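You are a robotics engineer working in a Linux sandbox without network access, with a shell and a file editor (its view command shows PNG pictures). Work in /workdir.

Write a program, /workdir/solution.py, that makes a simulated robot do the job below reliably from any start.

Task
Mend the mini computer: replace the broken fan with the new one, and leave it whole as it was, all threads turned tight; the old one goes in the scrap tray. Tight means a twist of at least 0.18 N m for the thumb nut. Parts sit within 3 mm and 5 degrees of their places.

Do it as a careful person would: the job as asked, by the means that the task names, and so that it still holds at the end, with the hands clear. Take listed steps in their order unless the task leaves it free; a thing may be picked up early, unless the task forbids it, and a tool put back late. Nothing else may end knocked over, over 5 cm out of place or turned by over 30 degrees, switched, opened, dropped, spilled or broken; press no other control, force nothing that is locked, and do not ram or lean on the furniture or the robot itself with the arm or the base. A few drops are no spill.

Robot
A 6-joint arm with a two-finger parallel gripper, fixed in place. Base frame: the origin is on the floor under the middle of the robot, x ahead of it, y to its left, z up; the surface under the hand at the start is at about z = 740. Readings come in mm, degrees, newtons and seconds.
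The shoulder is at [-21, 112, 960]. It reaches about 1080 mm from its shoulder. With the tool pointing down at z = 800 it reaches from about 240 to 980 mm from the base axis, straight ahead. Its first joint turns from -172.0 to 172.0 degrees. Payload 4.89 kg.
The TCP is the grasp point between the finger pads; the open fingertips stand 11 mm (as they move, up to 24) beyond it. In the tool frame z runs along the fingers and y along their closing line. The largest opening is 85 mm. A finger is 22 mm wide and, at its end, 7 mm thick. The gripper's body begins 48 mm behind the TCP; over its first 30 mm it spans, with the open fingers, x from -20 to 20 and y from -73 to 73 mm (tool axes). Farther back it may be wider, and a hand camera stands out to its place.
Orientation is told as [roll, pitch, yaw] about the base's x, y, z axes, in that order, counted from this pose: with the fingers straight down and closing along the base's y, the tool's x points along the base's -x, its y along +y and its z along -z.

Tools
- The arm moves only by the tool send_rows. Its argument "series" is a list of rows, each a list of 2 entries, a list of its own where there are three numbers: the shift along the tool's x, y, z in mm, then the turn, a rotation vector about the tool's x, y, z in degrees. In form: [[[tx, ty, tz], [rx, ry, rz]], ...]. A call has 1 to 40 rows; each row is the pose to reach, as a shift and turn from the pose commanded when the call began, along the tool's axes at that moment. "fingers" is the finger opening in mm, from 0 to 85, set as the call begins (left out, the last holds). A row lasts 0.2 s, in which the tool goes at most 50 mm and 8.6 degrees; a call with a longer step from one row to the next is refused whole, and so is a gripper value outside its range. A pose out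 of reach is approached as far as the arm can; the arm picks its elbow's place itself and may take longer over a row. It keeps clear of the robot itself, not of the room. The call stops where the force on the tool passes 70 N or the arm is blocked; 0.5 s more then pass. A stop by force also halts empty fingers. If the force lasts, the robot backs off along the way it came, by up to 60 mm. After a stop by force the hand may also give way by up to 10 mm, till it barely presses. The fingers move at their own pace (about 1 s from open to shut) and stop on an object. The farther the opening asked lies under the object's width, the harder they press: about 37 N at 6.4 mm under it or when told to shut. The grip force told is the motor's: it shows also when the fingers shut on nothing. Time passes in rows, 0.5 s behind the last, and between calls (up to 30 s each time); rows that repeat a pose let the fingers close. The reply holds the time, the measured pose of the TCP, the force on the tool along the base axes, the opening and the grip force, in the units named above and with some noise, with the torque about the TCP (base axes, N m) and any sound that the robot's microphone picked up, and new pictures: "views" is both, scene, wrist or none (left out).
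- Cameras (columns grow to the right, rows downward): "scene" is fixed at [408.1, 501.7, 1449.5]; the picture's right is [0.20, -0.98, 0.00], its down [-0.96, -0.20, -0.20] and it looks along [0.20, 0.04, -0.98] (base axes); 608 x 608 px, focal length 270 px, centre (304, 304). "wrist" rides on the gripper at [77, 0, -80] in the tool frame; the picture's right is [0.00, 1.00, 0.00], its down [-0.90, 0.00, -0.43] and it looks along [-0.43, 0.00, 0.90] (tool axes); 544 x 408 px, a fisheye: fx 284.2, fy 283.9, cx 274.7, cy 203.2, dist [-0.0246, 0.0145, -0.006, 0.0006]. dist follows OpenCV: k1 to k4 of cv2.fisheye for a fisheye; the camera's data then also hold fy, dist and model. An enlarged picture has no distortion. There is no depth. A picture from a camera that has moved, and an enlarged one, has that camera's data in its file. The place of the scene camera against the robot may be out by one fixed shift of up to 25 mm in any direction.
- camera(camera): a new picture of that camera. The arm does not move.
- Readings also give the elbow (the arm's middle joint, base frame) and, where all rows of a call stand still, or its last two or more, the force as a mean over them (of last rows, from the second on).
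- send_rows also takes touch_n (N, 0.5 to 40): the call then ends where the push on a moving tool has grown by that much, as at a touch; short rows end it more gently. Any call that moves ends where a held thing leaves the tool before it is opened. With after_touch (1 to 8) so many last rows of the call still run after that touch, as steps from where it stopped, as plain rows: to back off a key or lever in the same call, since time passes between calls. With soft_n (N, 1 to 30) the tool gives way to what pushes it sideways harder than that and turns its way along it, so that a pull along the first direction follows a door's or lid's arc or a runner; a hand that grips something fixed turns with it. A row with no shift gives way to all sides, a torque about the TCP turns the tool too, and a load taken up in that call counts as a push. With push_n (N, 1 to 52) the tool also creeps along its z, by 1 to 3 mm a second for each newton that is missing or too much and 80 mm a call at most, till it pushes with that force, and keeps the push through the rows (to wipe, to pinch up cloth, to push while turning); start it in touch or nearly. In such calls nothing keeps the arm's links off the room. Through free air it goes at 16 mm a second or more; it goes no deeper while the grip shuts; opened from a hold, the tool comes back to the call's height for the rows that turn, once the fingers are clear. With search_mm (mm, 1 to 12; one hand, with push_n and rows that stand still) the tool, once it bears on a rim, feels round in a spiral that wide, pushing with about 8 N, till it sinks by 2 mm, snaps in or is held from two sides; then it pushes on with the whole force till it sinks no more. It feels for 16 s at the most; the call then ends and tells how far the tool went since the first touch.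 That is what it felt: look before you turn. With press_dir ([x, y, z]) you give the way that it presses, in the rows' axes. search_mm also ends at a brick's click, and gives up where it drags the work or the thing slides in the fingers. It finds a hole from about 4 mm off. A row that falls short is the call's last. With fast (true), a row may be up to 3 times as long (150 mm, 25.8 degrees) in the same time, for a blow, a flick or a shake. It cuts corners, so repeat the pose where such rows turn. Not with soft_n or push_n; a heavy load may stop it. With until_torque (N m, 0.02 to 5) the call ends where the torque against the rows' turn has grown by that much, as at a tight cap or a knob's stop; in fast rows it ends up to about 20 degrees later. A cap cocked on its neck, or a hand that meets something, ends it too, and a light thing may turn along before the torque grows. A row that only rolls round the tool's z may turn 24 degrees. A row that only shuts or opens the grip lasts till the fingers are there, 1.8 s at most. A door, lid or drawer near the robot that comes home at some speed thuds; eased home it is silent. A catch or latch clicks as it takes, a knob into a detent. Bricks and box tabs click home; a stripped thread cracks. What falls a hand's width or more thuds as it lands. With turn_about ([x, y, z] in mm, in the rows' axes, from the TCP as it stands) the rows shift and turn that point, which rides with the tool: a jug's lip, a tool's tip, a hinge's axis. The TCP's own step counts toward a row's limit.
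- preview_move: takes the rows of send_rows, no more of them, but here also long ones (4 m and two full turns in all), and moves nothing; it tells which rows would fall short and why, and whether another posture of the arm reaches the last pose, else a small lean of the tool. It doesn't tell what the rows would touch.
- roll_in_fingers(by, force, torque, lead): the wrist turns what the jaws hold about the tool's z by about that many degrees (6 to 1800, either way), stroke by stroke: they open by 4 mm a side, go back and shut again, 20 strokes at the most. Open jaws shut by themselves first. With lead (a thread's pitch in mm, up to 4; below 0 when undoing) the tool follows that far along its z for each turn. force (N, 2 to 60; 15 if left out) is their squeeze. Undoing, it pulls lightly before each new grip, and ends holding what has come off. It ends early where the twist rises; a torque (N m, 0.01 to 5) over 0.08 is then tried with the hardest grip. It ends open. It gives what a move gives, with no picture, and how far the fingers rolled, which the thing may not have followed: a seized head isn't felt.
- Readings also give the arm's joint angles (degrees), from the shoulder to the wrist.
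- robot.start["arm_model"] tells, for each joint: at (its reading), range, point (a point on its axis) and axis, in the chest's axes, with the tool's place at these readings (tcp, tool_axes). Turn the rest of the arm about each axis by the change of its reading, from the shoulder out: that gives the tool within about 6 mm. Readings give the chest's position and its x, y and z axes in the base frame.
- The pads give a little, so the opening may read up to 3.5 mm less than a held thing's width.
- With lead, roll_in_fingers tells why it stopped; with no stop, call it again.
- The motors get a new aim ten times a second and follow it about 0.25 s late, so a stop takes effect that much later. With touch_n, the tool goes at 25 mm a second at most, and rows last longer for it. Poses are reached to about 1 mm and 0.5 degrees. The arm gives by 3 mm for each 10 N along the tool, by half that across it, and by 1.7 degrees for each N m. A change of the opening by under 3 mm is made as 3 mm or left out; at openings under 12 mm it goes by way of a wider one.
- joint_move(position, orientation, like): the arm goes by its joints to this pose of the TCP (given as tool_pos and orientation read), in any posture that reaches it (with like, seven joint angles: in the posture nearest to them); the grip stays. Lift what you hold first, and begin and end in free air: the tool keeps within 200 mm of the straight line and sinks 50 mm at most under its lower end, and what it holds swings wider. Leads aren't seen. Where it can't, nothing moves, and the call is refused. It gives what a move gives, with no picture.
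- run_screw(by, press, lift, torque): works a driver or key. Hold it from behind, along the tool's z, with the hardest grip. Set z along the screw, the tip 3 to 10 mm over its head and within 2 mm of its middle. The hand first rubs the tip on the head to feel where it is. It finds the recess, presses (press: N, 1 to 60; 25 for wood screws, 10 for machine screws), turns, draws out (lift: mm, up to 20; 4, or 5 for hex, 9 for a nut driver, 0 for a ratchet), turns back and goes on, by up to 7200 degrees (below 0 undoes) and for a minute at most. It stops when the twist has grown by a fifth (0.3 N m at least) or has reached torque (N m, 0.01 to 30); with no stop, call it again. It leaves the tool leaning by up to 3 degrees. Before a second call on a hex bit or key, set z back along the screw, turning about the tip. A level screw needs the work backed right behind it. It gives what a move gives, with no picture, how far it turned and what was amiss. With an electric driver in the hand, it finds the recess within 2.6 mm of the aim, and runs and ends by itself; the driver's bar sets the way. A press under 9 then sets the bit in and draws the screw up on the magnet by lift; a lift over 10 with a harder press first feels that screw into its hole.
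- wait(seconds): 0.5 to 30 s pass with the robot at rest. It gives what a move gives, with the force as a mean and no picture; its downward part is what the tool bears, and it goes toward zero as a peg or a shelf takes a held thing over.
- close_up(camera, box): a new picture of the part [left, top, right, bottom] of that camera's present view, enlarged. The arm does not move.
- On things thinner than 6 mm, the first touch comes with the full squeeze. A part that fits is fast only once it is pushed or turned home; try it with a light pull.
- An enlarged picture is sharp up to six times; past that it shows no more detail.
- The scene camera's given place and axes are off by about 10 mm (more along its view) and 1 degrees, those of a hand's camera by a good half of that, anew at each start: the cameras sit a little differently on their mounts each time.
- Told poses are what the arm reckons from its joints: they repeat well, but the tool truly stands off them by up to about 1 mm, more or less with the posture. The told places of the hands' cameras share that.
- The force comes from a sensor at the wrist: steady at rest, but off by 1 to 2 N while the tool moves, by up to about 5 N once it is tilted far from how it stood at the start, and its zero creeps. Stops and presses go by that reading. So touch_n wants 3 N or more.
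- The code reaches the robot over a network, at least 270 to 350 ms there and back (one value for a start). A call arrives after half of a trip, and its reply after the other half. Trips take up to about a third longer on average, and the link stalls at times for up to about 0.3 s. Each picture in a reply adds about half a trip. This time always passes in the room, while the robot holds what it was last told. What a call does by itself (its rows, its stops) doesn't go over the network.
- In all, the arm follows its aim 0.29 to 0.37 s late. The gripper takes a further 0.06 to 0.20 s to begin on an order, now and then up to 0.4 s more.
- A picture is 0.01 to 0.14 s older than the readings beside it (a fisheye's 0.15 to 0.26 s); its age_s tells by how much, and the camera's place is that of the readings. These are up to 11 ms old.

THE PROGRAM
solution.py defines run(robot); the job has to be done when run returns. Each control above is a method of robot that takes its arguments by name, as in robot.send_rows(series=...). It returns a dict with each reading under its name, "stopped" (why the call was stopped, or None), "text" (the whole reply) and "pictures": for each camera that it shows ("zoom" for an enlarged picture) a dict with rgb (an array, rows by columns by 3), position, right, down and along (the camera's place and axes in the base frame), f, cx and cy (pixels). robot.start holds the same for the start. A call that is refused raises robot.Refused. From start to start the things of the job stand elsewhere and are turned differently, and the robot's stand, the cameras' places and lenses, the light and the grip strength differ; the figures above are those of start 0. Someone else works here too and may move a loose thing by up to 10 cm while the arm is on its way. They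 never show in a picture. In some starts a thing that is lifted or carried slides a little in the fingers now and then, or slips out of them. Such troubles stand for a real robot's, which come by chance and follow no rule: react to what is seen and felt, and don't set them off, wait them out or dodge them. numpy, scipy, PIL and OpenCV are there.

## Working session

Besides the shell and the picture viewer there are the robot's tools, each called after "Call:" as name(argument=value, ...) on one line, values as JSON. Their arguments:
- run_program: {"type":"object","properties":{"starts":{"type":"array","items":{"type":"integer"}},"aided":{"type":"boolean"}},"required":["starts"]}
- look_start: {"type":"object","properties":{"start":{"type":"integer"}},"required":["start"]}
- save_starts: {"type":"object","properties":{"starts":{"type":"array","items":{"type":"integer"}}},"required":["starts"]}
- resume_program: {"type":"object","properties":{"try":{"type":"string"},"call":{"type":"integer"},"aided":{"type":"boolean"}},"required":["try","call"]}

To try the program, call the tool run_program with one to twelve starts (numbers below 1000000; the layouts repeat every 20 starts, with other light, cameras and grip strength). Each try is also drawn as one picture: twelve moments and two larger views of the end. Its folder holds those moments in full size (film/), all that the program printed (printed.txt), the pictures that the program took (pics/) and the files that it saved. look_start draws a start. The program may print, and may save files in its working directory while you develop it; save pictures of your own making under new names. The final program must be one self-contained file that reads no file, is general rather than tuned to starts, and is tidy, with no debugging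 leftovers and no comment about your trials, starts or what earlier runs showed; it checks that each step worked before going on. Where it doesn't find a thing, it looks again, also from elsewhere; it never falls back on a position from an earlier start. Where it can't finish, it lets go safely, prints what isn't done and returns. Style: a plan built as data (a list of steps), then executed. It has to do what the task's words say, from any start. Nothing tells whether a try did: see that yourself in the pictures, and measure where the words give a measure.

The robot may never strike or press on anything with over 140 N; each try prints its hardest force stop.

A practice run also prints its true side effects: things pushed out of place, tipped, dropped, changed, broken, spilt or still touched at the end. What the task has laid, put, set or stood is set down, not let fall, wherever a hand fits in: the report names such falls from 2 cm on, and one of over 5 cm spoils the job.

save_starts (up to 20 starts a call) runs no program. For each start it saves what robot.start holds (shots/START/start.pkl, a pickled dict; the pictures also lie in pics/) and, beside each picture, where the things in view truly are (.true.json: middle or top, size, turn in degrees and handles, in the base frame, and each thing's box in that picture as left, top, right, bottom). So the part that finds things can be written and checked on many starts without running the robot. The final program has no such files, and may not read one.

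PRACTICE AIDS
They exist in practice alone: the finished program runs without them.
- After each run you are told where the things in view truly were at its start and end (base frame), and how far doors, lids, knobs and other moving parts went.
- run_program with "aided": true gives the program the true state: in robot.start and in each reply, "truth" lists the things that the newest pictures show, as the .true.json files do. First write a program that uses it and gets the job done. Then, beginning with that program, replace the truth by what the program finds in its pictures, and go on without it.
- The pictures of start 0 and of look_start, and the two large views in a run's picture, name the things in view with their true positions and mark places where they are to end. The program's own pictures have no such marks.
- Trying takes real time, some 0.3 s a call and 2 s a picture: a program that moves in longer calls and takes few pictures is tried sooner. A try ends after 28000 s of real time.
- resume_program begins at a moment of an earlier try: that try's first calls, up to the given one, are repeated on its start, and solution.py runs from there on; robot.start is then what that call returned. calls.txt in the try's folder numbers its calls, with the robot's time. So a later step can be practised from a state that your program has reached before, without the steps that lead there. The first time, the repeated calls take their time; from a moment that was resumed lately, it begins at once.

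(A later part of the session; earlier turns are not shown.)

```bash
cd /workdir && ls . src dev && wc -l src/* && cat src/a_core.py
```

```text
.:
dev
m1.png
m2.png
pics
runs
shots
solution.py
src
src_v1
src_v2
start0
tools_mont.py

dev:
astray.py
astray_off.py
base.py
build.py
drop.py
ed.py
fix0.npy
held.py
lg.sh
lg2.sh
log.py
m1.py
m2.py
m3.py
m4.py
m5.py
meas.py
nutdrop.py
nutset.py
off.py
p0.pkl
r1.py
r2.py
r3.py
r4.py
r5.py
resid.py
t1.py
t2.py
t3.py
t4.py
view.py

src:
a_core.py
b_job.py
c_run.py
  598 src/a_core.py
  716 src/b_job.py
   43 src/c_run.py
 1357 total
"""Replace the broken fan of the mini computer and leave the computer whole.

The parts are found by fitting models of their edges to pictures from the wrist camera, which is
first calibrated on the computer itself.  Lengths are in mm, angles in degrees, forces in N.
A pose is a 4 x 4 matrix.  The frame of a thing has its origin in the middle of its underside.
The frame of the hand has its origin at the TCP, z up the fingers and y along their closing line.
"""
import itertools
import math

import cv2
import numpy as np
from numpy.lib.stride_tricks import sliding_window_view
from numpy.linalg import inv, norm
from scipy.spatial.transform import Rotation

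BENCH_Z = 740.0         # rough height of the bench; the true one is felt
PITCH = 1.0             # of the studs' thread
STUD_Y, STUD_TOP = 68.0, 64.4
TRAVEL = 116.0          # height of the TCP over the bench at which the hand clears everything
GAP, MARGIN = 8.0, 6.0  # kept under and beside a thing that is carried
REACH, WRIST = 895.0, 240.0     # of the upright hand from the first axis; from the TCP to the wrist
SNUG, TIGHT = 0.1, 0.3     # N m, at which a nut has met the brace, and to which it is tightened
ATTEMPTS = 8
TOOL_AXES = np.diag([-1.0, 1.0, -1.0])      # the tool's axes in the frame of the hand


class Trouble(Exception):
    """An attempt has failed; the step may be tried again."""


class Stuck(Exception):
    """The job cannot go on."""


# ---------------------------------------------------------------------------------------- poses

def pose(x=0.0, y=0.0, z=0.0, roll=0.0, pitch=0.0, yaw=0.0):
    matrix = np.eye(4)
    matrix[:3, :3] = Rotation.from_euler("xyz", [roll, pitch, yaw], degrees=True).as_matrix()
    matrix[:3, 3] = x, y, z
    return matrix


def numbers(matrix):
    """x, y, z, roll, pitch and yaw of a pose."""
    return np.r_[matrix[:3, 3], Rotation.from_matrix(matrix[:3, :3]).as_euler("xyz", degrees=True)]


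def apply(matrix, points):
    return points @ matrix[:3, :3].T + matrix[:3, 3]


def raised(matrix, height, axis=(0, 0, 1)):
    return pose(*height * np.array(axis)) @ matrix


def levelled(matrix, z):
    return pose(*matrix[:2, 3], z, yaw=yaw_of(matrix))


def yaw_of(matrix):
    return math.degrees(math.atan2(matrix[1, 0], matrix[0, 0]))


def tilt_of(matrix):
    return math.degrees(math.acos(np.clip(matrix[2, 2], -1, 1)))


def wrap(angle, period=360.0):
    return (angle + period / 2) % period - period / 2


# --------------------------------------------------------------------------------------- shapes

def box(x0, x1, y0, y1):
    (x0, x1), (y0, y1) = sorted((x0, x1)), sorted((y0, y1))
    return np.array([(x0, y0), (x1, y0), (x1, y1), (x0, y1)], float)


def oblong(length, width):
    return box(-length / 2, length / 2, -width / 2, width / 2)


def bevelled(length, width, bevel):
    x, y = length / 2, width / 2
    half = np.array([(x - bevel, -y), (x, bevel - y), (x, y - bevel), (x - bevel, y)])
    return np.r_[half, -half]


def disc(radius, x=0.0, y=0.0, sides=24):
    """A regular polygon whose flats lie at that radius."""
    angle = (np.arange(sides) + 0.5) * 2 * np.pi / sides
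    return np.c_[np.cos(angle), np.sin(angle)] * radius / math.cos(math.pi / sides) + (x, y)


class Solid:
    """An upright convex prism, kept as its bounding planes."""

    def __init__(self, outline, low, high):
        side = np.roll(outline, -1, 0) - outline
        outward = np.c_[side[:, 1], -side[:, 0]] / norm(side, axis=1)[:, None]
        self.normals = np.r_[np.c_[outward, np.zeros(len(side))], [(0, 0, 1), (0, 0, -1)]]
        self.offsets = np.r_[(outward * outline).sum(1), high, -low]
        self.corners = np.array([(x, y, z) for x, y in outline for z in (low, high)])
        self.outline, self.low, self.high = outline, low, high

    def distance(self, points):
        return (points @ self.normals.T - self.offsets).max(-1)

    def covers(self, points, margin):
        """Which points lie over or under the prism, grown by a margin."""
        return (points @ self.normals[:-2].T - self.offsets[:-2]).max(-1) < margin

    def sole(self):
        """Points spread over the rectangle round its underside."""
        x, y = (np.linspace(low, high, math.ceil((high - low) / MARGIN) + 1)
                for low, high in zip(self.outline.min(0), self.outline.max(0)))
        return np.array(list(itertools.product(x, y, [self.low])))

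    def hides(self, eye, points, grow):
        """Whether the prism, grown by so much, lies between the eye and each point."""
        room = self.offsets + grow - self.normals @ eye
        rate = (points - eye) @ self.normals.T
        meet = room / np.where(np.abs(rate) < 1e-9, 1e-9, rate)
        enter = np.where(rate <= -1e-9, meet, 0).max(1)
        leave = np.where(rate > -1e-9, meet, 1).min(1)
        return enter < np.minimum(leave, 1)


class Shape:
    """What a thing looks like: its edges and how sharp they are, its body, its symmetry and its colour."""

    def __init__(self, lines, solids, symmetry=360, tint=None, spots=(), spacing=4.0, blur=0.25):
        points, tangents = [], []
        for outline, z in lines:
            for start, end in zip(outline, np.roll(outline, -1, 0)):
                count = max(1, round(norm(end - start) / spacing))
                for share in (np.arange(count) + 0.5) / count:
                    points.append((*(start + share * (end - start)), z))
                    tangents.append((*(end - start) / norm(end - start), 0))
        self.points, self.tangents = np.array(points), np.array(tangents)
        self.lines, self.prisms, self.solids = lines, solids, [Solid(*solid) for solid in solids]
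        self.upper = np.flatnonzero(self.seen_from(np.array([0, 0, 1e4])) & (self.points[:, 2] > 0))
        self.corners = np.concatenate([solid.corners for solid in self.solids])
        self.height = self.corners[:, 2].max()
        self.radius = norm(self.corners[:, :2], axis=1).max()
        self.symmetry, self.tint, self.spots, self.blur = symmetry, tint, np.array(spots, float), blur

    def seen_from(self, eye):
        """Which points of its edges it does not hide itself."""
        return ~np.any([solid.hides(eye, self.points, -0.25) for solid in self.solids], 0)


def is_red(r, g, b):
    return (r > 1.5 * g) & (r > 1.3 * b)


def is_blue(r, g, b):
    return (b > 1.5 * r) & (b > 1.15 * g)


def is_orange(r, g, b):
    return (r > 1.25 * g) & (r > 1.7 * b)


def is_yellow(r, g, b):
    return (g > 1.6 * b) & (r > 0.95 * g) & (r < 1.7 * g)


def is_grey(r, g, b):
    return np.maximum.reduce([r, g, b]) < 1.7 * np.minimum.reduce([r, g, b])


def block(outline, height):
    """The edges of a prism that stands on z = 0."""
    return [(outline, height), (outline, 0)]


def walls(length, width, thickness, height):
    x, y = length / 2, width / 2
    return [(outline, 0, height) for s in (-1, 1) for outline in
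            (box(-x, x, s * y, s * (y - thickness)), box(s * x, s * (x - thickness), -y, y))]


def fan_shape(tint):
    frame = oblong(49.8, 49.8)
    return Shape(block(frame, 15) + [(disc(23.5, sides=36), 15), (disc(10.3), 14.3)], [(frame, 0, 15)],
                 90, tint, [(x, y, 14.3) for x, y in disc(5, sides=6)], spacing=3, blur=0.35)


SIDES = (-1, 1)
NUT = Shape([(disc(12.56, sides=12), z) for z in (4, 14)] + [(disc(3.25), z) for z in (0, 14)] + [(disc(6), 0)],
            [(disc(12.56, sides=12), 4, 14), (disc(6, sides=12), 0, 4)], 30, spacing=2)
BRACE = Shape(block(oblong(160, 18), 8) + [(disc(3.63, s * STUD_Y), 8) for s in SIDES],
              [(oblong(160, 18), 0, 8)], 180, is_red, [(x, 0, 8) for x in range(-50, 51, 10)])
CADDY = Shape([(oblong(159.6, 55.4), 3.4), (oblong(76.8, 53.1), 11.8)]
              + [(box(-33, 33, s * 11.5, s * 24.5), 11.8) for s in SIDES]
              + [(disc(3.7, s * STUD_Y), 12) for s in SIDES],
              [(oblong(159.6, 55.4), 0, 3.4), (oblong(76.8, 53.1), 0, 11.8)]
              + [(disc(7, s * STUD_Y, sides=8), 0, 12) for s in SIDES],
              180, is_grey, [(x, s * 10, 11.8) for x in (-30, 0, 30) for s in SIDES], blur=0.35)
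DUCT = Shape(block(oblong(104.6, 59), 18)
             + [(box(x - 2.4, x + 2.4, -17.9, 17.9), 18) for x in (-37.85, -27.85, -17.85, -7.85)],
             [(oblong(104.6, 59), 0, 18)], 360, is_blue,
             [(x, s * 24, 18) for x in (-40, -20, 0, 20, 40) for s in SIDES])
OLD_FAN, NEW_FAN = fan_shape(is_grey), fan_shape(is_orange)
TRAY = Shape([(bevelled(119, 99, 5), 30), (bevelled(114, 94, 4), 30)],
             walls(119, 99, 2.5, 30) + [(oblong(119, 99), 0, 4)],
             180, is_yellow, [(s * 45, y, 4) for y in (-30, 0, 30) for s in SIDES], spacing=5, blur=1)
CASE = Shape([(oblong(180, 180), 25.8), (oblong(174.3, 174.3), 25.8), (box(-32.7, 79, -32.55, 32.55), 17.7)]
             + [(box(-75.85, -50.2, s * 8.15, s * 75.8), 10.4) for s in SIDES]
             + [(box(-70.2, -56.8, s * (y - 5.7), s * (y + 5.7)), 10.9)
                for y in (18.5, 34.5, 50.5, 66.5) for s in SIDES]
             + [(disc(3, x, s * 72, sides=12), 13.8) for x in (50, 60, 70) for s in SIDES],
             walls(180, 180, 2.85, 25.8)
             + [(oblong(180, 180), 0, 7), (box(-32.7, 79, -32.55, 32.55), 0, 17.7), (box(29, 79, -26, 26), 0, 33)]
             + [(disc(5, 0, s * STUD_Y, sides=6), 0, 36.4) for s in SIDES]
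             + [(disc(3, 0, s * STUD_Y, sides=6), 0, STUD_TOP) for s in SIDES])


def assembled(parts):
    """The shape of the case with these parts in their seats."""
    def moved(outline, seat):
        return outline @ seat[:2, :2].T + seat[:2, 3]

    lines = [(moved(outline, part.seat), z + part.seat[2, 3])
             for part in parts if part.shape is not NUT for outline, z in part.shape.lines]
    solids = [(moved(outline, part.seat), low + part.seat[2, 3], high + part.seat[2, 3])
              for part in parts for outline, low, high in part.shape.prisms]
    return Shape(CASE.lines + lines, CASE.prisms + solids, 360, is_red,
                 [(0, y, 56.4) for y in range(-40, 41, 10)])


def finger_reach(opening):
    """How far the fingertips stand beyond the TCP; they swing on links as they close."""
    return math.sqrt(57.5 ** 2 - (opening / 2 - 5.5) ** 2) - 33.4


def hand_solids(opening):
    """The pads, the links behind them and the body of the gripper."""
    tip, y = -finger_reach(opening), opening / 2
    return [Solid(box(-20, 20, -73, 73), 48, 140)] + [Solid(*solid) for s in SIDES for solid in (
        (box(-11, 11, s * y, s * (y + 7.5)), tip, tip + 38),
        (box(-8, 8, s * (y + 7), s * (y + 14)), tip + 10, tip + 38),
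        (box(-14, 14, s * (y + 5), s * (y + 24)), tip + 28, tip + 55),
        (box(-20, 20, s * (y + 2), s * max(y + 30, 62)), tip + 45, 50))]


CAMERA_BODY = Solid(box(-102, -20, -25, 25), 68, 140)


class Thing:
    """A thing of the job and what is known of its whereabouts."""

    def __init__(self, name, shape, seat=None, width=0.0, grip_height=0.0, grip_range=0.0, lead_in=0.0):
        self.name, self.shape = name, shape
        self.seat = seat                    # its place, in the frame of the case
        self.width = width                  # between the faces that are gripped
        self.opening = width + 10           # of the fingers, as they come down round it or let it go
        self.grip_height = grip_height      # of the fingertips over its underside
        self.grip_range = grip_range        # how far from its middle it may be gripped
        self.lead_in = lead_in              # over its seat, where it first meets what guides it
        self.pose = None                    # in the base frame, while that is known
        self.seated = False
        self.astray = False                 # it lies somewhere near its pose, and perhaps not flat
        self.turns = 0.0                    # by which a nut stands undone


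# --------------------------------------------------------------------------------------- vision

class View:
    """A picture, and the pose of the camera that took it (x right, y down, z along)."""

    def __init__(self, picture, camera, hand=None, opening=0.0):
        self.lens, self.camera, self.hand, self.opening = picture, camera, hand, opening
        self.image = cv2.GaussianBlur(picture["rgb"].astype(np.float32), (0, 0), 0.9)

    def project(self, points, camera=None):
        return project(self.lens, self.camera if camera is None else camera, points)

    def sample(self, pixels):
        pixels = pixels.astype(np.float32)
        return cv2.remap(self.image, pixels[..., 0], pixels[..., 1], cv2.INTER_LINEAR,
                         borderMode=cv2.BORDER_REPLICATE)

    def shows(self, points, bodies=()):
        """Which points lie in the picture, clear of the hand and of the (solids, pose, grow) bodies."""
        pixels = self.project(points)
        size = np.array(self.image.shape[1::-1])
        ahead = apply(inv(self.camera), points)
        seen = ((pixels > 3) & (pixels < size - 4)).all(1) & (ahead[:, 2] > 0.53 * norm(ahead, axis=1))
        if self.hand is not None:
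            bodies = [*bodies, (hand_solids(self.opening), self.hand, 0.7)]
        for solids, place, grow in bodies:
            eye, local = apply(inv(place), self.camera[:3, 3]), apply(inv(place), points)
            for solid in solids:
                seen &= ~solid.hides(eye, local, grow)
        return seen

    def scale(self, point):
        """Pixels to the mm at a point."""
        return norm(self.project(point + self.camera[:3, 0]) - self.project(point))

    def edges(self, points, tangents, reach):
        """The nearest clear edge across each model edge: its pixel, the normal, and if there is one."""
        pixels = self.project(points)
        along = self.project(points + 0.1 * tangents) - pixels
        along /= norm(along, axis=1)[:, None] + 1e-9
        across = np.c_[-along[:, 1], along[:, 0]]
        steps = np.arange(-math.ceil(reach) - 1, math.ceil(reach) + 1.25, 0.5)
        line = pixels[:, None] + steps[None, :, None] * across[:, None]
        profile = np.mean([self.sample(line + k * along[:, None]) for k in (-2, 0, 2)], 0)
        slope = norm(profile[:, 2:] - profile[:, :-2], axis=2)
        before, middle, after, steps = slope[:, :-2], slope[:, 1:-1], slope[:, 2:], steps[2:-2]
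        merit = np.minimum(middle, 20) * np.exp(-(steps / reach) ** 2) * ((middle > before) & (middle >= after))
        best = np.arange(len(points)), merit.argmax(1)
        bend = np.minimum(before[best] - 2 * middle[best] + after[best], -1e-6)
        shift = steps[best[1]] + 0.25 * np.clip((before[best] - after[best]) / bend, -1, 1)
        return pixels + shift[:, None] * across, across, (merit[best] > 0) & (middle[best] > 3)


def project(lens, camera, points):
    local = (points - camera[:3, 3]) @ camera[:3, :3]
    if "dist" in lens:
        off_axis = np.hypot(local[..., 0], local[..., 1]) + 1e-9
        angle = np.arctan2(off_axis, local[..., 2])
        factor = angle * np.polyval([*lens["dist"][::-1], 1], angle ** 2) / off_axis
    else:
        factor = 1 / np.maximum(local[..., 2], 1e-3)
    return np.stack([lens["cx"] - 0.5 + lens["f"] * factor * local[..., 0],
                     lens["cy"] - 0.5 + lens.get("fy", lens["f"]) * factor * local[..., 1]], -1)


def camera_of(picture):
    """The pose that a picture tells for its camera."""
    camera = np.eye(4)
    axes = np.array([picture["right"], picture["down"], picture["along"]], float).T
    camera[:3, :3], camera[:3, 3] = Rotation.from_matrix(axes).as_matrix(), picture["position"]
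    return camera


def plane_grid(place, half, step, z=0.0):
    """Points of a square grid, so many steps to each side, in a plane of that frame."""
    x, y = np.meshgrid(*[np.arange(-half, half + 1) * step] * 2, indexing="ij")
    return apply(place, np.stack([x, y, np.full(x.shape, z)], -1))


def edge_field(view, grid):
    """Edge directions on a grid, as complex numbers of twice the angle and of size up to one."""
    flat = view.sample(view.project(grid))
    slope = (cv2.Sobel(flat, cv2.CV_32F, 0, 1) + 1j * cv2.Sobel(flat, cv2.CV_32F, 1, 0)) / 8
    field = (slope ** 2).sum(2)
    field = (field / (np.abs(field) + 16)).astype(np.complex64)
    return cv2.GaussianBlur(field.view(np.float32).reshape(*field.shape, 2), (0, 0), 0.9).view(np.complex64)[..., 0]


def match(view, shape, guess, radius, turn, step, count=1):
    """Slide and turn a shape in the plane of the guess; the best (score, pose) pairs."""
    upper = shape.upper[::max(1, len(shape.upper) // 150)]
    points, tangents = shape.points[upper], shape.tangents[upper]
    levels, level = np.unique(np.round(points[:, 2] / step / 2) * step * 2, return_inverse=True)
    slide, margin = math.ceil(radius / step), math.ceil(shape.radius / step) + 1
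    fields = [edge_field(view, plane_grid(guess, slide + margin, step, points[level == k, 2].mean()))
              for k in range(len(levels))]
    windows = sliding_window_view(np.array(fields), (2 * slide + 1,) * 2, axis=(1, 2))
    turn = min(turn, shape.symmetry / 2)
    yaws = np.linspace(-turn, turn, 2 * math.ceil(math.radians(turn) * shape.radius / step / 2) + 1)
    scores = []
    for yaw in yaws:
        cells = np.round(apply(pose(yaw=yaw), points)[:, :2] / step).astype(int) + margin
        along = apply(pose(yaw=yaw), tangents)
        weights = -(along[:, 0] - 1j * along[:, 1]).astype(np.complex64) ** 2 / len(points)
        scores.append(np.tensordot(weights, windows[level, cells[:, 0], cells[:, 1]], 1).real)
    score, best_yaw = np.max(scores, 0), yaws[np.argmax(scores, 0)]
    found, apart = [], math.ceil(6 / step)
    for _ in range(count):
        i, j = np.unravel_index(score.argmax(), score.shape)
        found.append((score[i, j], guess @ pose((i - slide) * step, (j - slide) * step, yaw=best_yaw[i, j])))
        score[max(0, i - apart):i + apart + 1, max(0, j - apart):j + apart + 1] = -1
    return found


def glints(views, planes, bodies):
    """The three points of the planes at which something small shines most brightly."""
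    grids = np.array([plane_grid(plane, 35, 2.0) for plane in planes])
    shine = np.zeros(grids.shape[:3])
    for view, (level, grid) in itertools.product(views, enumerate(grids)):
        white = view.sample(view.project(grid)).min(2)
        seen = view.shows(grid.reshape(-1, 3), bodies).reshape(white.shape)
        shine[level] += seen * (cv2.GaussianBlur(white, (0, 0), 2.2) - cv2.GaussianBlur(white, (0, 0), 7))
    for _ in range(3):
        point = grids.reshape(-1, 3)[shine.argmax()]
        shine[norm(grids - point, axis=3) < 25] = -np.inf
        yield point


def match_tumbled(views, shape, glint):
    """For each way in which a small round thing may lie, the pose just under a point that suits it best."""
    shifts, half = np.mgrid[-9:10:1.5, -9:10:1.5, -18:1:2].reshape(3, -1).T, 60
    fields = [edge_field(view, plane_grid(pose(*glint), half, 1.0)) for view in views]
    for tip in range(0, 181, 30):
        for yaw in np.arange(0, 360, 15 / max(math.sin(math.radians(tip)), 0.08)):
            lying, score = pose(pitch=tip, yaw=yaw) @ pose(z=-shape.height / 2), 0
            for view, field in zip(views, fields):
                eye = view.camera[:3, 3] - glint
                shadow = np.r_[np.eye(2), [-eye[:2] / eye[2]]]      # along the line of sight onto the plane
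                seen = shape.seen_from(apply(inv(lying), eye))
                cells = np.round((shifts[:, None] + apply(lying, shape.points[seen])) @ shadow).astype(int) + half
                along = shape.tangents[seen] @ lying[:3, :3].T @ shadow @ (1, -1j)
                score -= (field[cells[..., 0], cells[..., 1]] @ along ** 2).real
            yield pose(*glint + shifts[score.argmax()]) @ lying


def solve(residuals, start, doubt, tolerance):
    """Robust least squares, in which the unknowns are drawn to zero by their doubt."""
    values = np.array(start, float)
    for _ in range(4):
        errors = residuals(values)
        slopes = np.array([residuals(values + nudge) - errors for nudge in np.eye(len(values)) * 0.01]).T / 0.01
        weights = 1 / (tolerance ** 2 + errors ** 2) / 4
        values -= np.linalg.solve(slopes.T @ (slopes * weights[:, None]) + np.diag(doubt ** -2.0),
                                  slopes.T @ (errors * weights) + values / doubt ** 2)
    return values


def refine(views, shape, guess, doubt, bodies=(), reach=2.5):
    """Draw a shape's edges onto those of the pictures; its pose and the share of them that agree.

    The share is marked down unless some of the edges along it and some across it agree.
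    """
    doubt, change, place = np.array(doubt, float), np.zeros(6), guess
    scale = np.mean([view.scale(guess[:3, 3]) for view in views])
    for share in (1, 0.6, 0.35, 0.2, 0.1):
        span, found = max(2.0, reach * share * scale), []
        for view in views:
            seen = view.shows(apply(place, shape.points), [*bodies, (shape.solids, place, -0.25)])
            if seen.sum() < max(20, 0.15 * len(seen)):
                return place, 0.0
            found.append((view, seen, *view.edges(apply(place, shape.points[seen]),
                                                  shape.tangents[seen] @ place[:3, :3].T, span)))

        def residuals(values):
            points = apply(guess @ pose(*values), shape.points)
            return np.concatenate([np.where(clear, ((view.project(points[seen]) - pixels) * across).sum(1), 1e3)
                                   for view, seen, pixels, across, clear in found])

        change = solve(residuals, change, doubt, span / 4)
        place = guess @ pose(*change)
    agree = np.abs(residuals(change)) < max(0.9, shape.blur * scale)
    along = np.concatenate([np.abs(shape.tangents[seen, 0]) > 0.7 for _, seen, *_ in found])
    return place, min(agree.sum() / max(len(agree), 0.35 * len(shape.upper) * len(views)),
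                      *(0.25 + agree[part].sum() / max(part.sum(), 1) for part in (along, ~along)))


def has_tint(view, shape, place, bodies=()):
    if shape.tint is None:
        return True
    spots = apply(place, shape.spots)
    spots = spots[view.shows(spots, bodies)]
    return len(spots) > 1 and shape.tint(*view.sample(view.project(spots)[None])[0].T).mean() > 0.5


# ------------------------------------------------------------------------------------------ arm

class Arm:
    """Moves the hand through poses in the base frame, and takes its pictures."""

    def __init__(self, robot):
        self.robot, self.reading = robot, robot.start
        self.aim = self.hand()                          # the pose last commanded
        self.lens = robot.start["pictures"]["wrist"]
        self.mount = inv(self.hand()) @ camera_of(self.lens)
        self.wrist_range = robot.start["arm_model"]["range"][-1][1] - 7
        self.first_axis = np.array(robot.start["arm_model"]["point"][0][:2]) + robot.start["chest position"][:2]

    def hand(self):
        return pose(*self.reading["tool_pos"], *self.reading["orientation"])

    def opening(self):
        return self.reading["grip_width"]

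    def wrist(self, place):
        """The angle that the last joint will have at a pose."""
        bearing = [math.degrees(math.atan2(p[1, 3], p[0, 3])) for p in (self.hand(), place)]
        turn = yaw_of(self.hand()) - yaw_of(place) + bearing[1] - bearing[0]
        return wrap(self.reading["joint angles"][-1] + turn)

    def follow(self, path, **options):
        """Go through the poses, one to a row; tells whether the end was reached."""
        rows = []
        for place in path:
            step = inv(self.aim) @ place
            turn = Rotation.from_matrix(step[:3, :3]).as_rotvec(degrees=True)
            rows.append([(TOOL_AXES @ step[:3, 3]).tolist(), (TOOL_AXES @ turn).tolist()])
        self.reading = self.robot.send_rows(series=rows, **options)
        if not self.reading["stopped"]:
            self.aim = path[-1]
            return True
        start, way, hand = self.aim, path[-1][:3, 3] - self.aim[:3, 3], self.hand()
        on_line = raised(start, way @ (hand - start)[:3, 3] / max(way @ way, 1), way)
        straight = norm(way) > 1 and np.allclose(start[:3, :3], path[-1][:3, :3], atol=0.01)
        self.aim = on_line if straight and norm((on_line - hand)[:3, 3]) < 2.5 else hand
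        return False

    def glide(self, path, **options):
        """The same for a path of any length."""
        return all(self.follow(path[first:first + 40], **options) for first in range(0, len(path), 40))

    def within_reach(self, place):
        """The pose, leant about the TCP as far as it takes to reach it."""
        outward = (place @ pose(z=WRIST))[:2, 3] - self.first_axis
        lean = math.asin(np.clip((norm(outward) - REACH) / WRIST, 0, 0.4))
        leant = place.copy()
        axis = np.array([outward[1], -outward[0], 0]) / norm(outward)
        leant[:3, :3] = Rotation.from_rotvec(lean * axis).as_matrix() @ place[:3, :3]
        return leant

    def way(self, start, end):
        """The change of the numbers between two poses, turning the way round that the wrist allows."""
        change = numbers(end) - numbers(start)
        turn = self.wrist(start) - self.wrist(end)
        change[5] = turn + wrap(change[5] - turn)
        return change

    def go(self, place, **options):
        """Go straight to a pose, through what should be free air."""
        change = self.way(self.aim, place)
        spare = abs(change[5]) - 8 * (norm(change[:3]) / 40 + 1)
        if spare > 24 and tilt_of(self.aim) < 3:
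            self.must(self.spin(math.copysign(spare, change[5]), **options))
            change = self.way(self.aim, place)
        rows = max(1, math.ceil(norm(change[:3]) / 40), math.ceil(norm(change[3:]) / 8))
        shares = np.r_[0.35 / rows, (np.arange(1, rows + 1) - 0.3) / rows, 1, 1]
        self.must(self.glide([pose(*numbers(self.aim) + share * change) for share in shares], **options))

    def must(self, arrived):
        if not arrived:
            raise Trouble("the arm was stopped: " + self.reading["stopped"])

    def creep(self, rise, force, slow=8.0, axis=(0, 0, 1)):
        """Move straight up or down until that force is felt; tells whether it went all the way.

        The steps are short over the last so many mm of a way down and the first of a way up.
        """
        slow = min(slow, abs(rise))
        short, rest = math.ceil(slow / 1.3), abs(rise) - slow
        long = math.ceil(rest / 5)
        steps = [slow / max(short, 1)] * short + [rest / max(long, 1)] * long
        heights = np.cumsum(steps if rise > 0 else steps[::-1]) * np.sign(rise)
        return self.glide([raised(self.aim, height, axis) for height in heights], touch_n=force)

    def settle(self, place):
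        """Come down onto a pose in short steps, and take out the arm's offset on the way."""
        self.go(raised(place, 2.4))
        for height in (1.2, 0):
            offset = numbers(inv(self.hand()) @ raised(place, height + 1.2))
            aim = raised(self.aim @ pose(*0.7 * offset), -1.2)
            self.must(self.follow([aim, aim]))

    def spin(self, angle, rise=0.0, step=24.0, **options):
        """Turn the hand about its own axis, anticlockwise from above, after the fingers have moved."""
        rows = math.ceil(abs(angle) / step)
        first = 0 if "fingers" in options else 1
        return self.follow([self.aim @ pose(z=rise * k / rows, yaw=angle * k / rows)
                            for k in range(first, rows + 1)], **options)

    def stroke(self, way):
        """How far the wrist can spin that way (1 is anticlockwise), in whole eighths of a turn."""
        return way * 45 * math.floor((self.wrist_range + way * self.reading["joint angles"][-1]) / 45)

    def grip(self, opening):
        self.follow([self.aim], fingers=float(np.clip(opening, 0, 85)))

    def force(self):
        """The upward force on the hand."""
        return self.reading["contact_force"][2]

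    def heard(self, sound):
        return any(line.startswith("heard") and sound in line for line in self.reading["text"].splitlines())

    def twist(self):
        """The anticlockwise torque on the hand."""
        return self.reading["torque"][2]

    def look(self, points=None, margin=10.0):
        """A picture from the resting hand: the whole view, or a close-up of the points."""
        if points is None:
            picture = self.robot.camera(camera="wrist")["pictures"]["wrist"]
        else:
            around = np.concatenate([points + (x, y, 0) for x, y in oblong(2 * margin, 2 * margin)])
            pixels = project(self.lens, self.hand() @ self.mount, around)
            size = np.array(self.lens["rgb"].shape[1::-1])
            low = np.clip(pixels.min(0), size * 0.12, size * 0.75)
            high = np.clip(pixels.max(0), low + 40, size * 0.9)
            reply = self.robot.close_up(camera="wrist", box=[round(v) for v in (*low, *high)])
            picture = reply["pictures"]["zoom"]
        return View(picture, self.hand() @ self.mount, self.hand(), self.opening())
```

```bash
cd /workdir && sed -n 1,420p src/b_job.py
```

```text
# ---------------------------------------------------------------------------------------- bench

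def turned_like(place, model, thing):
    """Of the poses in which a thing looks the same, the one that is turned most like another."""
    turn = yaw_of(model) - yaw_of(place)
    return place @ pose(yaw=turn - wrap(turn, thing.shape.symmetry))


def lane_for(thing):
    """How far from the middle of the case a thing passes in front of it."""
    return -(CASE.corners[:, 0].max() + 2 * MARGIN + thing.shape.radius)


class Ground:
    """Where the mat round the computer, and the bench in front of it, have been seen bare."""
    STEP, HALF = 3.0, 115

    def __init__(self, centre):
        self.centre, self.grid = centre, plane_grid(centre, self.HALF, self.STEP)
        self.local = apply(inv(centre), self.grid)[..., :2]
        self.bare = np.zeros(self.grid.shape[:2], bool)
        self.hues = None

    def update(self, view, bodies):
        colours = np.log(view.sample(view.project(self.grid)) + 4)
        hues = colours - colours.mean(2, keepdims=True)
        seen = view.shows(self.grid.reshape(-1, 3), bodies).reshape(self.bare.shape)
        if self.hues is None:
            mat, bench = (np.median(hues[seen & part], 0) for part in
                          (np.abs(np.abs(self.local).max(2) - 115) < 15, self.local[..., 0] < -220))
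            self.hues = np.linspace(mat, bench, 5)
        self.bare[seen] = norm(hues[seen, None] - self.hues, axis=2).min(1) < 0.15

    def covered(self, shape, place, margin):
        local = apply(inv(place), self.grid)[..., :2]
        return (np.abs(local) < np.abs(shape.corners[:, :2]).max(0) + margin).all(2)

    def spot(self, thing, taken, side):
        """The nearest bare place for a thing and the fingers, to that side of the way into the case."""
        free = self.bare & (side * self.local[..., 1] > 45)
        for other, place in taken:
            free &= ~self.covered(other.shape, place, 8)
        length, width = np.abs(thing.shape.corners[:, :2]).max(0) + (5, 17)
        footprint = np.ones([2 * math.ceil(half / self.STEP) + 1 for half in (length, width)], np.uint8)
        fits = cv2.erode(free.astype(np.uint8), footprint, borderValue=0) > 0
        if not fits.any():
            return None
        ways = np.abs(self.local[fits] - (lane_for(thing), 0)) @ (2, 1)
        return self.centre @ pose(*self.local[fits][ways.argmin()])


# ------------------------------------------------------------------------------------------ job

LYING = (3, 3, 0.03, 0.02, 0.02, 5)     # doubts about the pose of a thing that lies flat,
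HELD = (3, 0.7, 3, 1.5, 5, 2)           # of one in the fingers,
FREE = (5, 5, 5, 2, 2, 3)               # of one that leans, or is seen with a camera not yet calibrated,
FALLEN = (8, 8, 8, 10, 10, 8)           # and of one that has fallen


class Job:
    """The things of the job, and the steps that deal with them."""

    def __init__(self, robot):
        self.arm, self.bench, self.ground = Arm(robot), BENCH_Z, None
        self.case, self.tray = Thing("computer", CASE), Thing("scrap tray", TRAY)
        self.old_fan = Thing("broken fan", OLD_FAN, pose(z=18), 50, 5.5, 12, 3.5)
        self.new_fan = Thing("new fan", NEW_FAN, pose(z=18), 50, 5.5, 12, 3.5)
        self.duct = Thing("air duct", DUCT, pose(22.75, 0, 18), 59, 6, 32, 15.5)
        self.caddy = Thing("drive caddy", CADDY, pose(z=36.4, yaw=90), 54, 5, 24, 28)
        self.brace = Thing("brace", BRACE, pose(z=48.4, yaw=90), 18, 1.7, 44, 16)
        self.nuts = [Thing(f"{name} thumb nut", NUT, pose(0, s * STUD_Y, 56.4), 25, 4, 0, 8)
                     for s, name in zip(SIDES, ("right", "left"))]
        self.covers = [self.duct, self.caddy, self.brace]
        self.things = [self.case, self.tray, self.old_fan, self.new_fan, *self.covers, *self.nuts]
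        for part in (self.old_fan, *self.covers, *self.nuts):
            part.seated = True
        self.held, self.in_hand = None, None

    # -- what is where

    def put_case(self, place):
        self.case.pose = levelled(place, self.bench)
        for thing in self.things:
            if thing.seated:
                thing.pose = raised(self.case.pose @ thing.seat, PITCH * thing.turns)

    def standing(self, *besides):
        return [thing for thing in self.things
                if thing.pose is not None and thing is not self.held and thing not in besides]

    def bodies(self, *besides):
        """What may hide something from the camera."""
        bodies = [(thing.shape.solids, thing.pose, 0.7) for thing in self.standing(*besides)]
        if self.held and self.held not in besides:
            bodies.append((self.held.shape.solids, self.arm.hand() @ self.in_hand, 1.5))
        return bodies

    def clearance(self, hand, opening, *besides):
        """The room between the hand at that pose and the things that stand about."""
        solids = [*hand_solids(opening), CAMERA_BODY]
        tips = apply(hand, np.concatenate([solid.corners for solid in solids]))
        room = [30.0 if tips[:, 2].min() > self.bench + 1 else -5.0]
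        for thing in self.standing(*besides):
            if norm((thing.pose - hand)[:2, 3]) < thing.shape.radius + 130:
                rim = apply(inv(hand) @ thing.pose, np.r_[thing.shape.points, thing.shape.corners])
                room += [solid.distance(rim).min() for solid in solids]
                room += [solid.distance(apply(inv(thing.pose), tips)).min() for solid in thing.shape.solids]
        return min(room)

    def hovering(self, hands, gap=GAP):
        """Each pose of the hand, at the least height at which it and its load clear what is under them."""
        soles = np.concatenate([solid.sole() for solid in hand_solids(self.held.width)]
                               + [apply(self.in_hand, solid.sole()) for solid in self.held.shape.solids])
        for hand in hands:
            points = apply(hand, soles)
            lift = self.bench - points[:, 2].min()
            for thing in self.standing():
                local = apply(inv(thing.pose), points)
                for solid in thing.shape.solids:
                    lift = np.max(solid.high - local[solid.covers(local, MARGIN), 2], initial=lift)
            yield raised(hand, lift + gap)

    def underside(self):
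        """The height of the held thing's lowest corner."""
        return apply(self.arm.hand() @ self.in_hand, self.held.shape.corners)[:, 2].min()

    def held_askew(self):
        return abs(self.in_hand[0, 3]) > 8 or tilt_of(self.in_hand) > 6

    def in_tray(self, thing):
        place = inv(self.tray.pose) @ thing.pose
        return (np.abs(place[:3, 3]) < (45, 35, 7)).all() and tilt_of(place) < 5

    # -- looking

    def sight(self, view, thing, guess, radius, doubt=LYING, turn=15.0):
        """The pose of a thing that lies near the guess, or None."""
        step = max(0.8, 1.2 / view.scale(guess[:3, 3]), thing.shape.radius / 80)
        starts = [guess, *(place for _, place in match(view, thing.shape, guess, radius, turn, step, 2))]
        bodies = self.bodies(thing)
        place, agreement = max((refine([view], thing.shape, start, doubt, bodies) for start in starts),
                               key=lambda pair: pair[1])
        return place if agreement > 0.55 and has_tint(view, thing.shape, place, bodies) else None

    def spot(self, view, thing, shape, around, radius, doubt=LYING):
        """The pose of a thing that lies anywhere in the plane of a pose, or None."""
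        step = max(1.2 / view.scale(around[:3, 3]), shape.radius / 35)
        bodies = self.bodies(thing)
        twins = [other.pose[:3, 3] for other in self.standing(thing) if other.shape is shape]
        best = 0.55, None
        for _, place in match(view, shape, around, radius, 180, step, 6):
            if thing is not self.case and place[0, 3] > self.case.pose[0, 3] + 150:
                continue                    # the leaflet behind the mat shows the parts
            place, agreement = refine([view], shape, place, doubt, bodies, 2 * step)
            if (agreement > best[0] and has_tint(view, shape, place, bodies)
                    and all(norm(place[:3, 3] - twin) > 15 for twin in twins)):
                best = agreement, place
        return best[1]

    def overlook(self, x, y, height=260.0, yaw=0.0):
        """The whole view from above a place on the bench, and that place."""
        self.rise()
        self.arm.go(self.arm.within_reach(pose(x, y, self.bench + height, yaw=yaw) @ pose(x=-50)),
                    **({} if self.held else {"fingers": 85}))
        view = self.arm.look()
        if self.ground:
            self.ground.update(view, self.bodies())
        return view, pose(x, y, self.bench)

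    def search(self, thing):
        """Look for a loose thing from above: where it was last, and then all round the computer."""
        x, y = self.case.pose[:2, 3]
        lookouts = [(x - 60, y + 170, 0), (x - 180, y - 120, 0), (x - 40, y + 250, 60), (x - 40, y - 150, -60),
                    (x - 220, y + 200, 0), (x - 260, y - 250, 0)]
        last, thing.pose = thing.pose, None
        if last is not None:
            lookouts.insert(0, (*last[:2, 3], 0))
        for x, y, yaw in lookouts:
            view, around = self.overlook(x, y, 140 if self.held or thing.shape is NUT else 220, yaw)
            place = self.spot(view, thing, thing.shape, around, 200)
            if place is not None:
                thing.pose, thing.astray = place if last is None else turned_like(place, last, thing), False
                return
        thing.pose, thing.astray = last, last is not None
        raise Trouble(f"the {thing.name} is not to be seen")

    def find_astray(self, thing):
        """Find how a thing lies that has fallen or been left askew, from two sides at a time."""
        shape, last, bodies = thing.shape, thing.pose, self.bodies(thing)
        step = max(1.0, shape.radius / 35)
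        guesses = [levelled(last, z) @ pose(roll=roll, pitch=pitch)
                   for z in np.arange(self.bench, last[2, 3] + 12, 10)
                   for roll in range(-40, 41, 20) for pitch in range(-36, 37, 9)]
        guesses = [guess for guess in guesses if apply(guess, shape.corners)[:, 2].min() > self.bench - 8]
        for yaws in ((0, 70), (-70, 130)):
            views = [self.overlook(*last[:2, 3], 130, yaw)[0] for yaw in yaws]
            matches = [match(view, shape, guess, 70, 45, step)[0] for view in views for guess in guesses]
            matches.sort(key=lambda pair: -pair[0])
            best = 0.55, None
            for _, place in matches[:30]:
                for reach in (8, 3):
                    place, agreement = refine(views, shape, place, FALLEN, bodies, reach)
                if agreement > best[0] and any(has_tint(view, shape, place, bodies) for view in views):
                    best = agreement, place
            if best[1] is not None:
                flat = np.abs(apply(best[1], shape.solids[0].sole())[:, 2] - self.bench).max() < 2.5
                thing.pose, thing.astray = levelled(best[1], self.bench) if flat else best[1], False
                return
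        self.search(thing)

    def locate(self, thing):
        """Take a close look at a thing from where the hand is; tells whether it was there."""
        subject = self.case if thing.seated else thing
        view = self.arm.look(apply(subject.pose, subject.shape.corners), 14)
        place = self.sight(view, subject, subject.pose, 14, LYING if tilt_of(subject.pose) < 0.1 else FREE)
        if place is None:
            return False
        if subject is self.case:
            self.put_case(place)
        if thing.seated:
            view = self.arm.look(apply(thing.pose, thing.shape.corners), 8)
            place = self.sight(view, thing, thing.pose, 3)
            if place is None or norm((place - thing.pose)[:3, 3]) > 2.5:
                return False
        thing.pose = place
        return True

    def locate_case(self):
        """Find the case from where the hand is, or else from above."""
        if not self.locate(self.case):
            view, around = self.overlook(*self.case.pose[:2, 3], 140)
            place = self.spot(view, self.case, CASE, around, 120)
            if place is not None:
                self.put_case(place)
            raise Trouble("the computer is not where it was")

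    def confirm(self, thing):
        """See that a thing lies where it has just been let go."""
        if not self.locate(thing):
            thing.seated, thing.astray = False, True
            raise Trouble(f"the {thing.name} does not lie where it was put")

    # -- gripping

    def rise(self, height=None):
        """Go straight up: to the height for travel, if no other is given."""
        arm = self.arm
        for _ in range(4):
            left = (height or self.bench + TRAVEL) - arm.aim[2, 3]
            if left < 1 or arm.creep(left, 5, slow=4 if self.held else 0):
                return
            self.check_grip()
            arm.aim = arm.hand()
        raise Stuck("the hand is caught on something")

    def travel(self, place, **options):
        """Go to the height for travel, and there over that pose of the hand."""
        self.rise()
        self.arm.go(self.arm.within_reach(levelled(place, self.bench + TRAVEL)), **options)

    def check_grip(self):
        thing = self.held
        if thing and (abs(self.arm.opening() - thing.width) > 3.5 or self.arm.reading["gripper_force"] < 5):
            thing.astray = True
            self.let_go()
            raise Trouble(f"the {thing.name} has slipped out of the fingers")

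    def check_hold(self):
        """See how the held thing sits in the fingers; if that is not clear, put it down on the spot."""
        self.check_grip()
        thing, hand = self.held, self.arm.hand()
        view = self.arm.look(apply(hand @ self.in_hand, thing.shape.corners), 5)
        doubt, turn = ((*HELD[:5], 8), 15) if thing.shape is NUT else (HELD, 2)
        best = 0.6, None
        for sunk, pitch in itertools.product((0, -3, -6, -9, 3), (0, 6, -6, 14, -14, 24, -24)):
            _, place = match(view, thing.shape, hand @ self.in_hand @ pose(z=sunk, pitch=pitch), 8, turn, 0.8)[0]
            place, agreement = refine([view], thing.shape, place, doubt)
            if agreement > best[0]:
                best = agreement, place
            if agreement > 0.78:
                break
        if best[1] is None:
            self.abandon()
            raise Trouble(f"the {thing.name} sat askew in the fingers")
        self.in_hand = inv(hand) @ best[1]
        if math.radians(tilt_of(self.in_hand)) * thing.shape.radius < 0.4:
            square = hand @ levelled(self.in_hand, self.in_hand[2, 3])
            self.in_hand = inv(hand) @ refine([view], thing.shape, square, (1, 1, 1, 0.02, 0.02, 1), reach=1)[0]

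    def roomiest(self, hands, room_at, wrist):
        """Of the poses that leave the fingers enough room, the one with the last joint nearest that angle."""
        hands = [hand for hand in hands if abs(self.arm.wrist(hand)) < self.arm.wrist_range] or hands
        rooms = [room_at(hand) for hand in hands]
        return min(((hand, room) for hand, room in zip(hands, rooms) if room > max(rooms) - 0.5),
                   key=lambda pair: abs(self.arm.wrist(pair[0]) - wrist))

    def grasp_for(self, thing, wrist):
        """The hand's pose and opening for gripping a thing, in its middle if there is room; or None."""
        height = thing.grip_height + finger_reach(thing.width)
        pitches = (1, 0.5, 0) if tilt_of(thing.pose) > 10 else (1,)
        shifts = dict.fromkeys(share * thing.grip_range for share in (0, 0.5, -0.5, 1, -1))
        for higher, share, shift, opening in itertools.product((0, 3), pitches, shifts,
                                                               (thing.opening, thing.width + 5)):
            def room_at(hand):
                return min(3, self.clearance(hand, thing.width, thing),
                           *(self.clearance(raised(hand, back, thing.pose[:3, 2]), opening, thing)
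                             for back in (0, 12, 26)))

            hands = [thing.pose @ pose(yaw=yaw) @ pose(shift, 0, height + higher)
                     for yaw in range(0, 360, min(180, thing.shape.symmetry))]
            hands = [self.arm.within_reach(hand @ pose(pitch=(share - 1) * numbers(hand)[4])) for hand in hands]
            hand, room = self.roomiest(hands, room_at, wrist)
            if room > 0.8:
                return hand, opening
        return None

    def make_room(self, thing):
        """Draw a thing away from what stands beside it, with the shut fingers on its top."""
        arm = self.arm
        grip = thing.pose @ pose(z=thing.grip_height + finger_reach(thing.width))
        shift = max((pose(x, y) for x, y in disc(25, sides=8)),
                    key=lambda shift: self.clearance(levelled(shift @ grip, grip[2, 3]), thing.opening, thing))
        touch = pose(*apply(thing.pose, np.array([0, 0, thing.shape.height])) + (0, 0, finger_reach(4)))
        self.travel(touch, fingers=4)
        arm.go(arm.within_reach(raised(touch, 20)))
        if not arm.creep(-26, 3, slow=12):
            arm.follow([raised(arm.aim, -1.5)])
            arm.follow([pose(*share * shift[:3, 3]) @ arm.aim for share in np.arange(1, 7) / 6], touch_n=6)
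            thing.pose = shift @ thing.pose
        thing.astray = True
        raise Trouble(f"the {thing.name} had no room for the fingers round it")

    def take(self, thing, wrist=0.0):
        """Find a thing and close the fingers on it."""
        arm = self.arm
        if thing.astray:
            self.find_astray(thing)
        grasp, opening = self.grasp_for(thing, wrist) or (pose(*thing.pose[:3, 3]), thing.opening)
        self.travel(grasp, fingers=opening)
        if not self.locate(thing):
            if thing.seated:
                self.locate_case()
            elif tilt_of(thing.pose) < 0.1:
                self.search(thing)
            else:
                thing.astray = True
            raise Trouble(f"the {thing.name} was not where it had been")
        grasp, opening = self.grasp_for(thing, wrist) or self.make_room(thing)
        above = raised(grasp, 26, thing.pose[:3, 2])
        if norm(arm.way(arm.aim, grasp)[3:]) > 15 or abs(arm.opening() - opening) > 2:
            arm.go(raised(above, max(0, arm.aim[2, 3] - above[2, 3])), fingers=opening)
        arm.settle(above)
        arm.must(arm.creep(-26, 4, slow=3, axis=thing.pose[:3, 2]))
        arm.grip(thing.width - 10)
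        if abs(arm.opening() - thing.width) > 2.5:
            arm.grip(opening)
            raise Trouble(f"the fingers have not closed on the {thing.name}")
        turn = round(yaw_of(inv(thing.pose) @ grasp) / 30) * 30
        x, _, z, _, pitch, _ = numbers(inv(arm.hand()) @ thing.pose @ pose(yaw=turn))
        self.held, self.in_hand = thing, pose(x, 0, z, pitch=pitch) @ pose(yaw=turn if thing in self.covers else 0)

    def work_loose(self, thing):
        """Lift a part by a few mm; if it holds, twist it to and fro, for a hard pull would lift the case."""
        arm = self.arm
        start, idle = arm.aim, min(arm.force(), 1.0)
        for twist in (0, 1.5, -1.5, 2, -2, 2.5, -2.5, 3, -3):
            arm.must(arm.follow([raised(start, 3) @ pose(yaw=twist)] * 2))
            if arm.force() > idle - 3.5:
                arm.must(arm.follow([raised(start, 4.5)] * 2))
                if arm.force() > idle - 3.5:
                    return
        arm.follow([start] * 2)
        self.let_go()
        raise Trouble(f"the {thing.name} does not come loose")

    def pick_up(self, thing):
        """Get a thing into the fingers and lift it just clear."""
        if self.held is not thing:
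            self.take(thing)
        if thing.seated:
            self.work_loose(thing)
            thing.seated = False
        self.rise(next(self.hovering([self.arm.aim]))[2, 3])
        self.check_hold()

    def let_go(self):
        thing, self.held = self.held, None
        thing.pose = self.arm.hand() @ self.in_hand
        self.arm.grip(thing.opening)
        self.rise()

    def abandon(self):
        """Lower the held thing onto whatever is under it, and let go."""
        arm = self.arm
        arm.creep(self.bench + finger_reach(self.held.width) - 3 - arm.aim[2, 3], 3, slow=20)
        self.held.astray = True
        self.let_go()

    # -- carrying

    def facing(self, place, wrist=None, period=None):
        """Of the poses of the held thing that are as good as this one, that which suits the hand best."""
        thing, arm = self.held, self.arm
        hands = [place @ pose(yaw=yaw) @ inv(self.in_hand) for yaw in range(0, 360, period or thing.shape.symmetry)]
        hand, _ = self.roomiest(hands, lambda hand: min(6, self.clearance(hand, thing.opening, thing)),
                                arm.wrist(arm.aim) if wrist is None else wrist)
        return hand @ self.in_hand

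    def route(self, place):
        """The hand's poses on the held thing's way, which leaves and enters the case lengthwise at its front."""
        arm, frame = self.arm, self.case.pose
        start, end = ((inv(frame) @ there)[:2, 3] for there in (arm.aim @ self.in_hand, place))
        lane = min(lane_for(self.held), start[0], end[0])
        corners = [] if norm(end - start) < 40 else [start, end]
        if corners and abs(end[1] - start[1]) > 30:
            corners[1:1] = (lane, start[1]), (lane, end[1])
        stops = [arm.aim, *(frame @ pose(x, y, yaw=yaw_of(self.in_hand)) @ inv(self.in_hand) for x, y in corners),
                 place @ inv(self.in_hand)]
```

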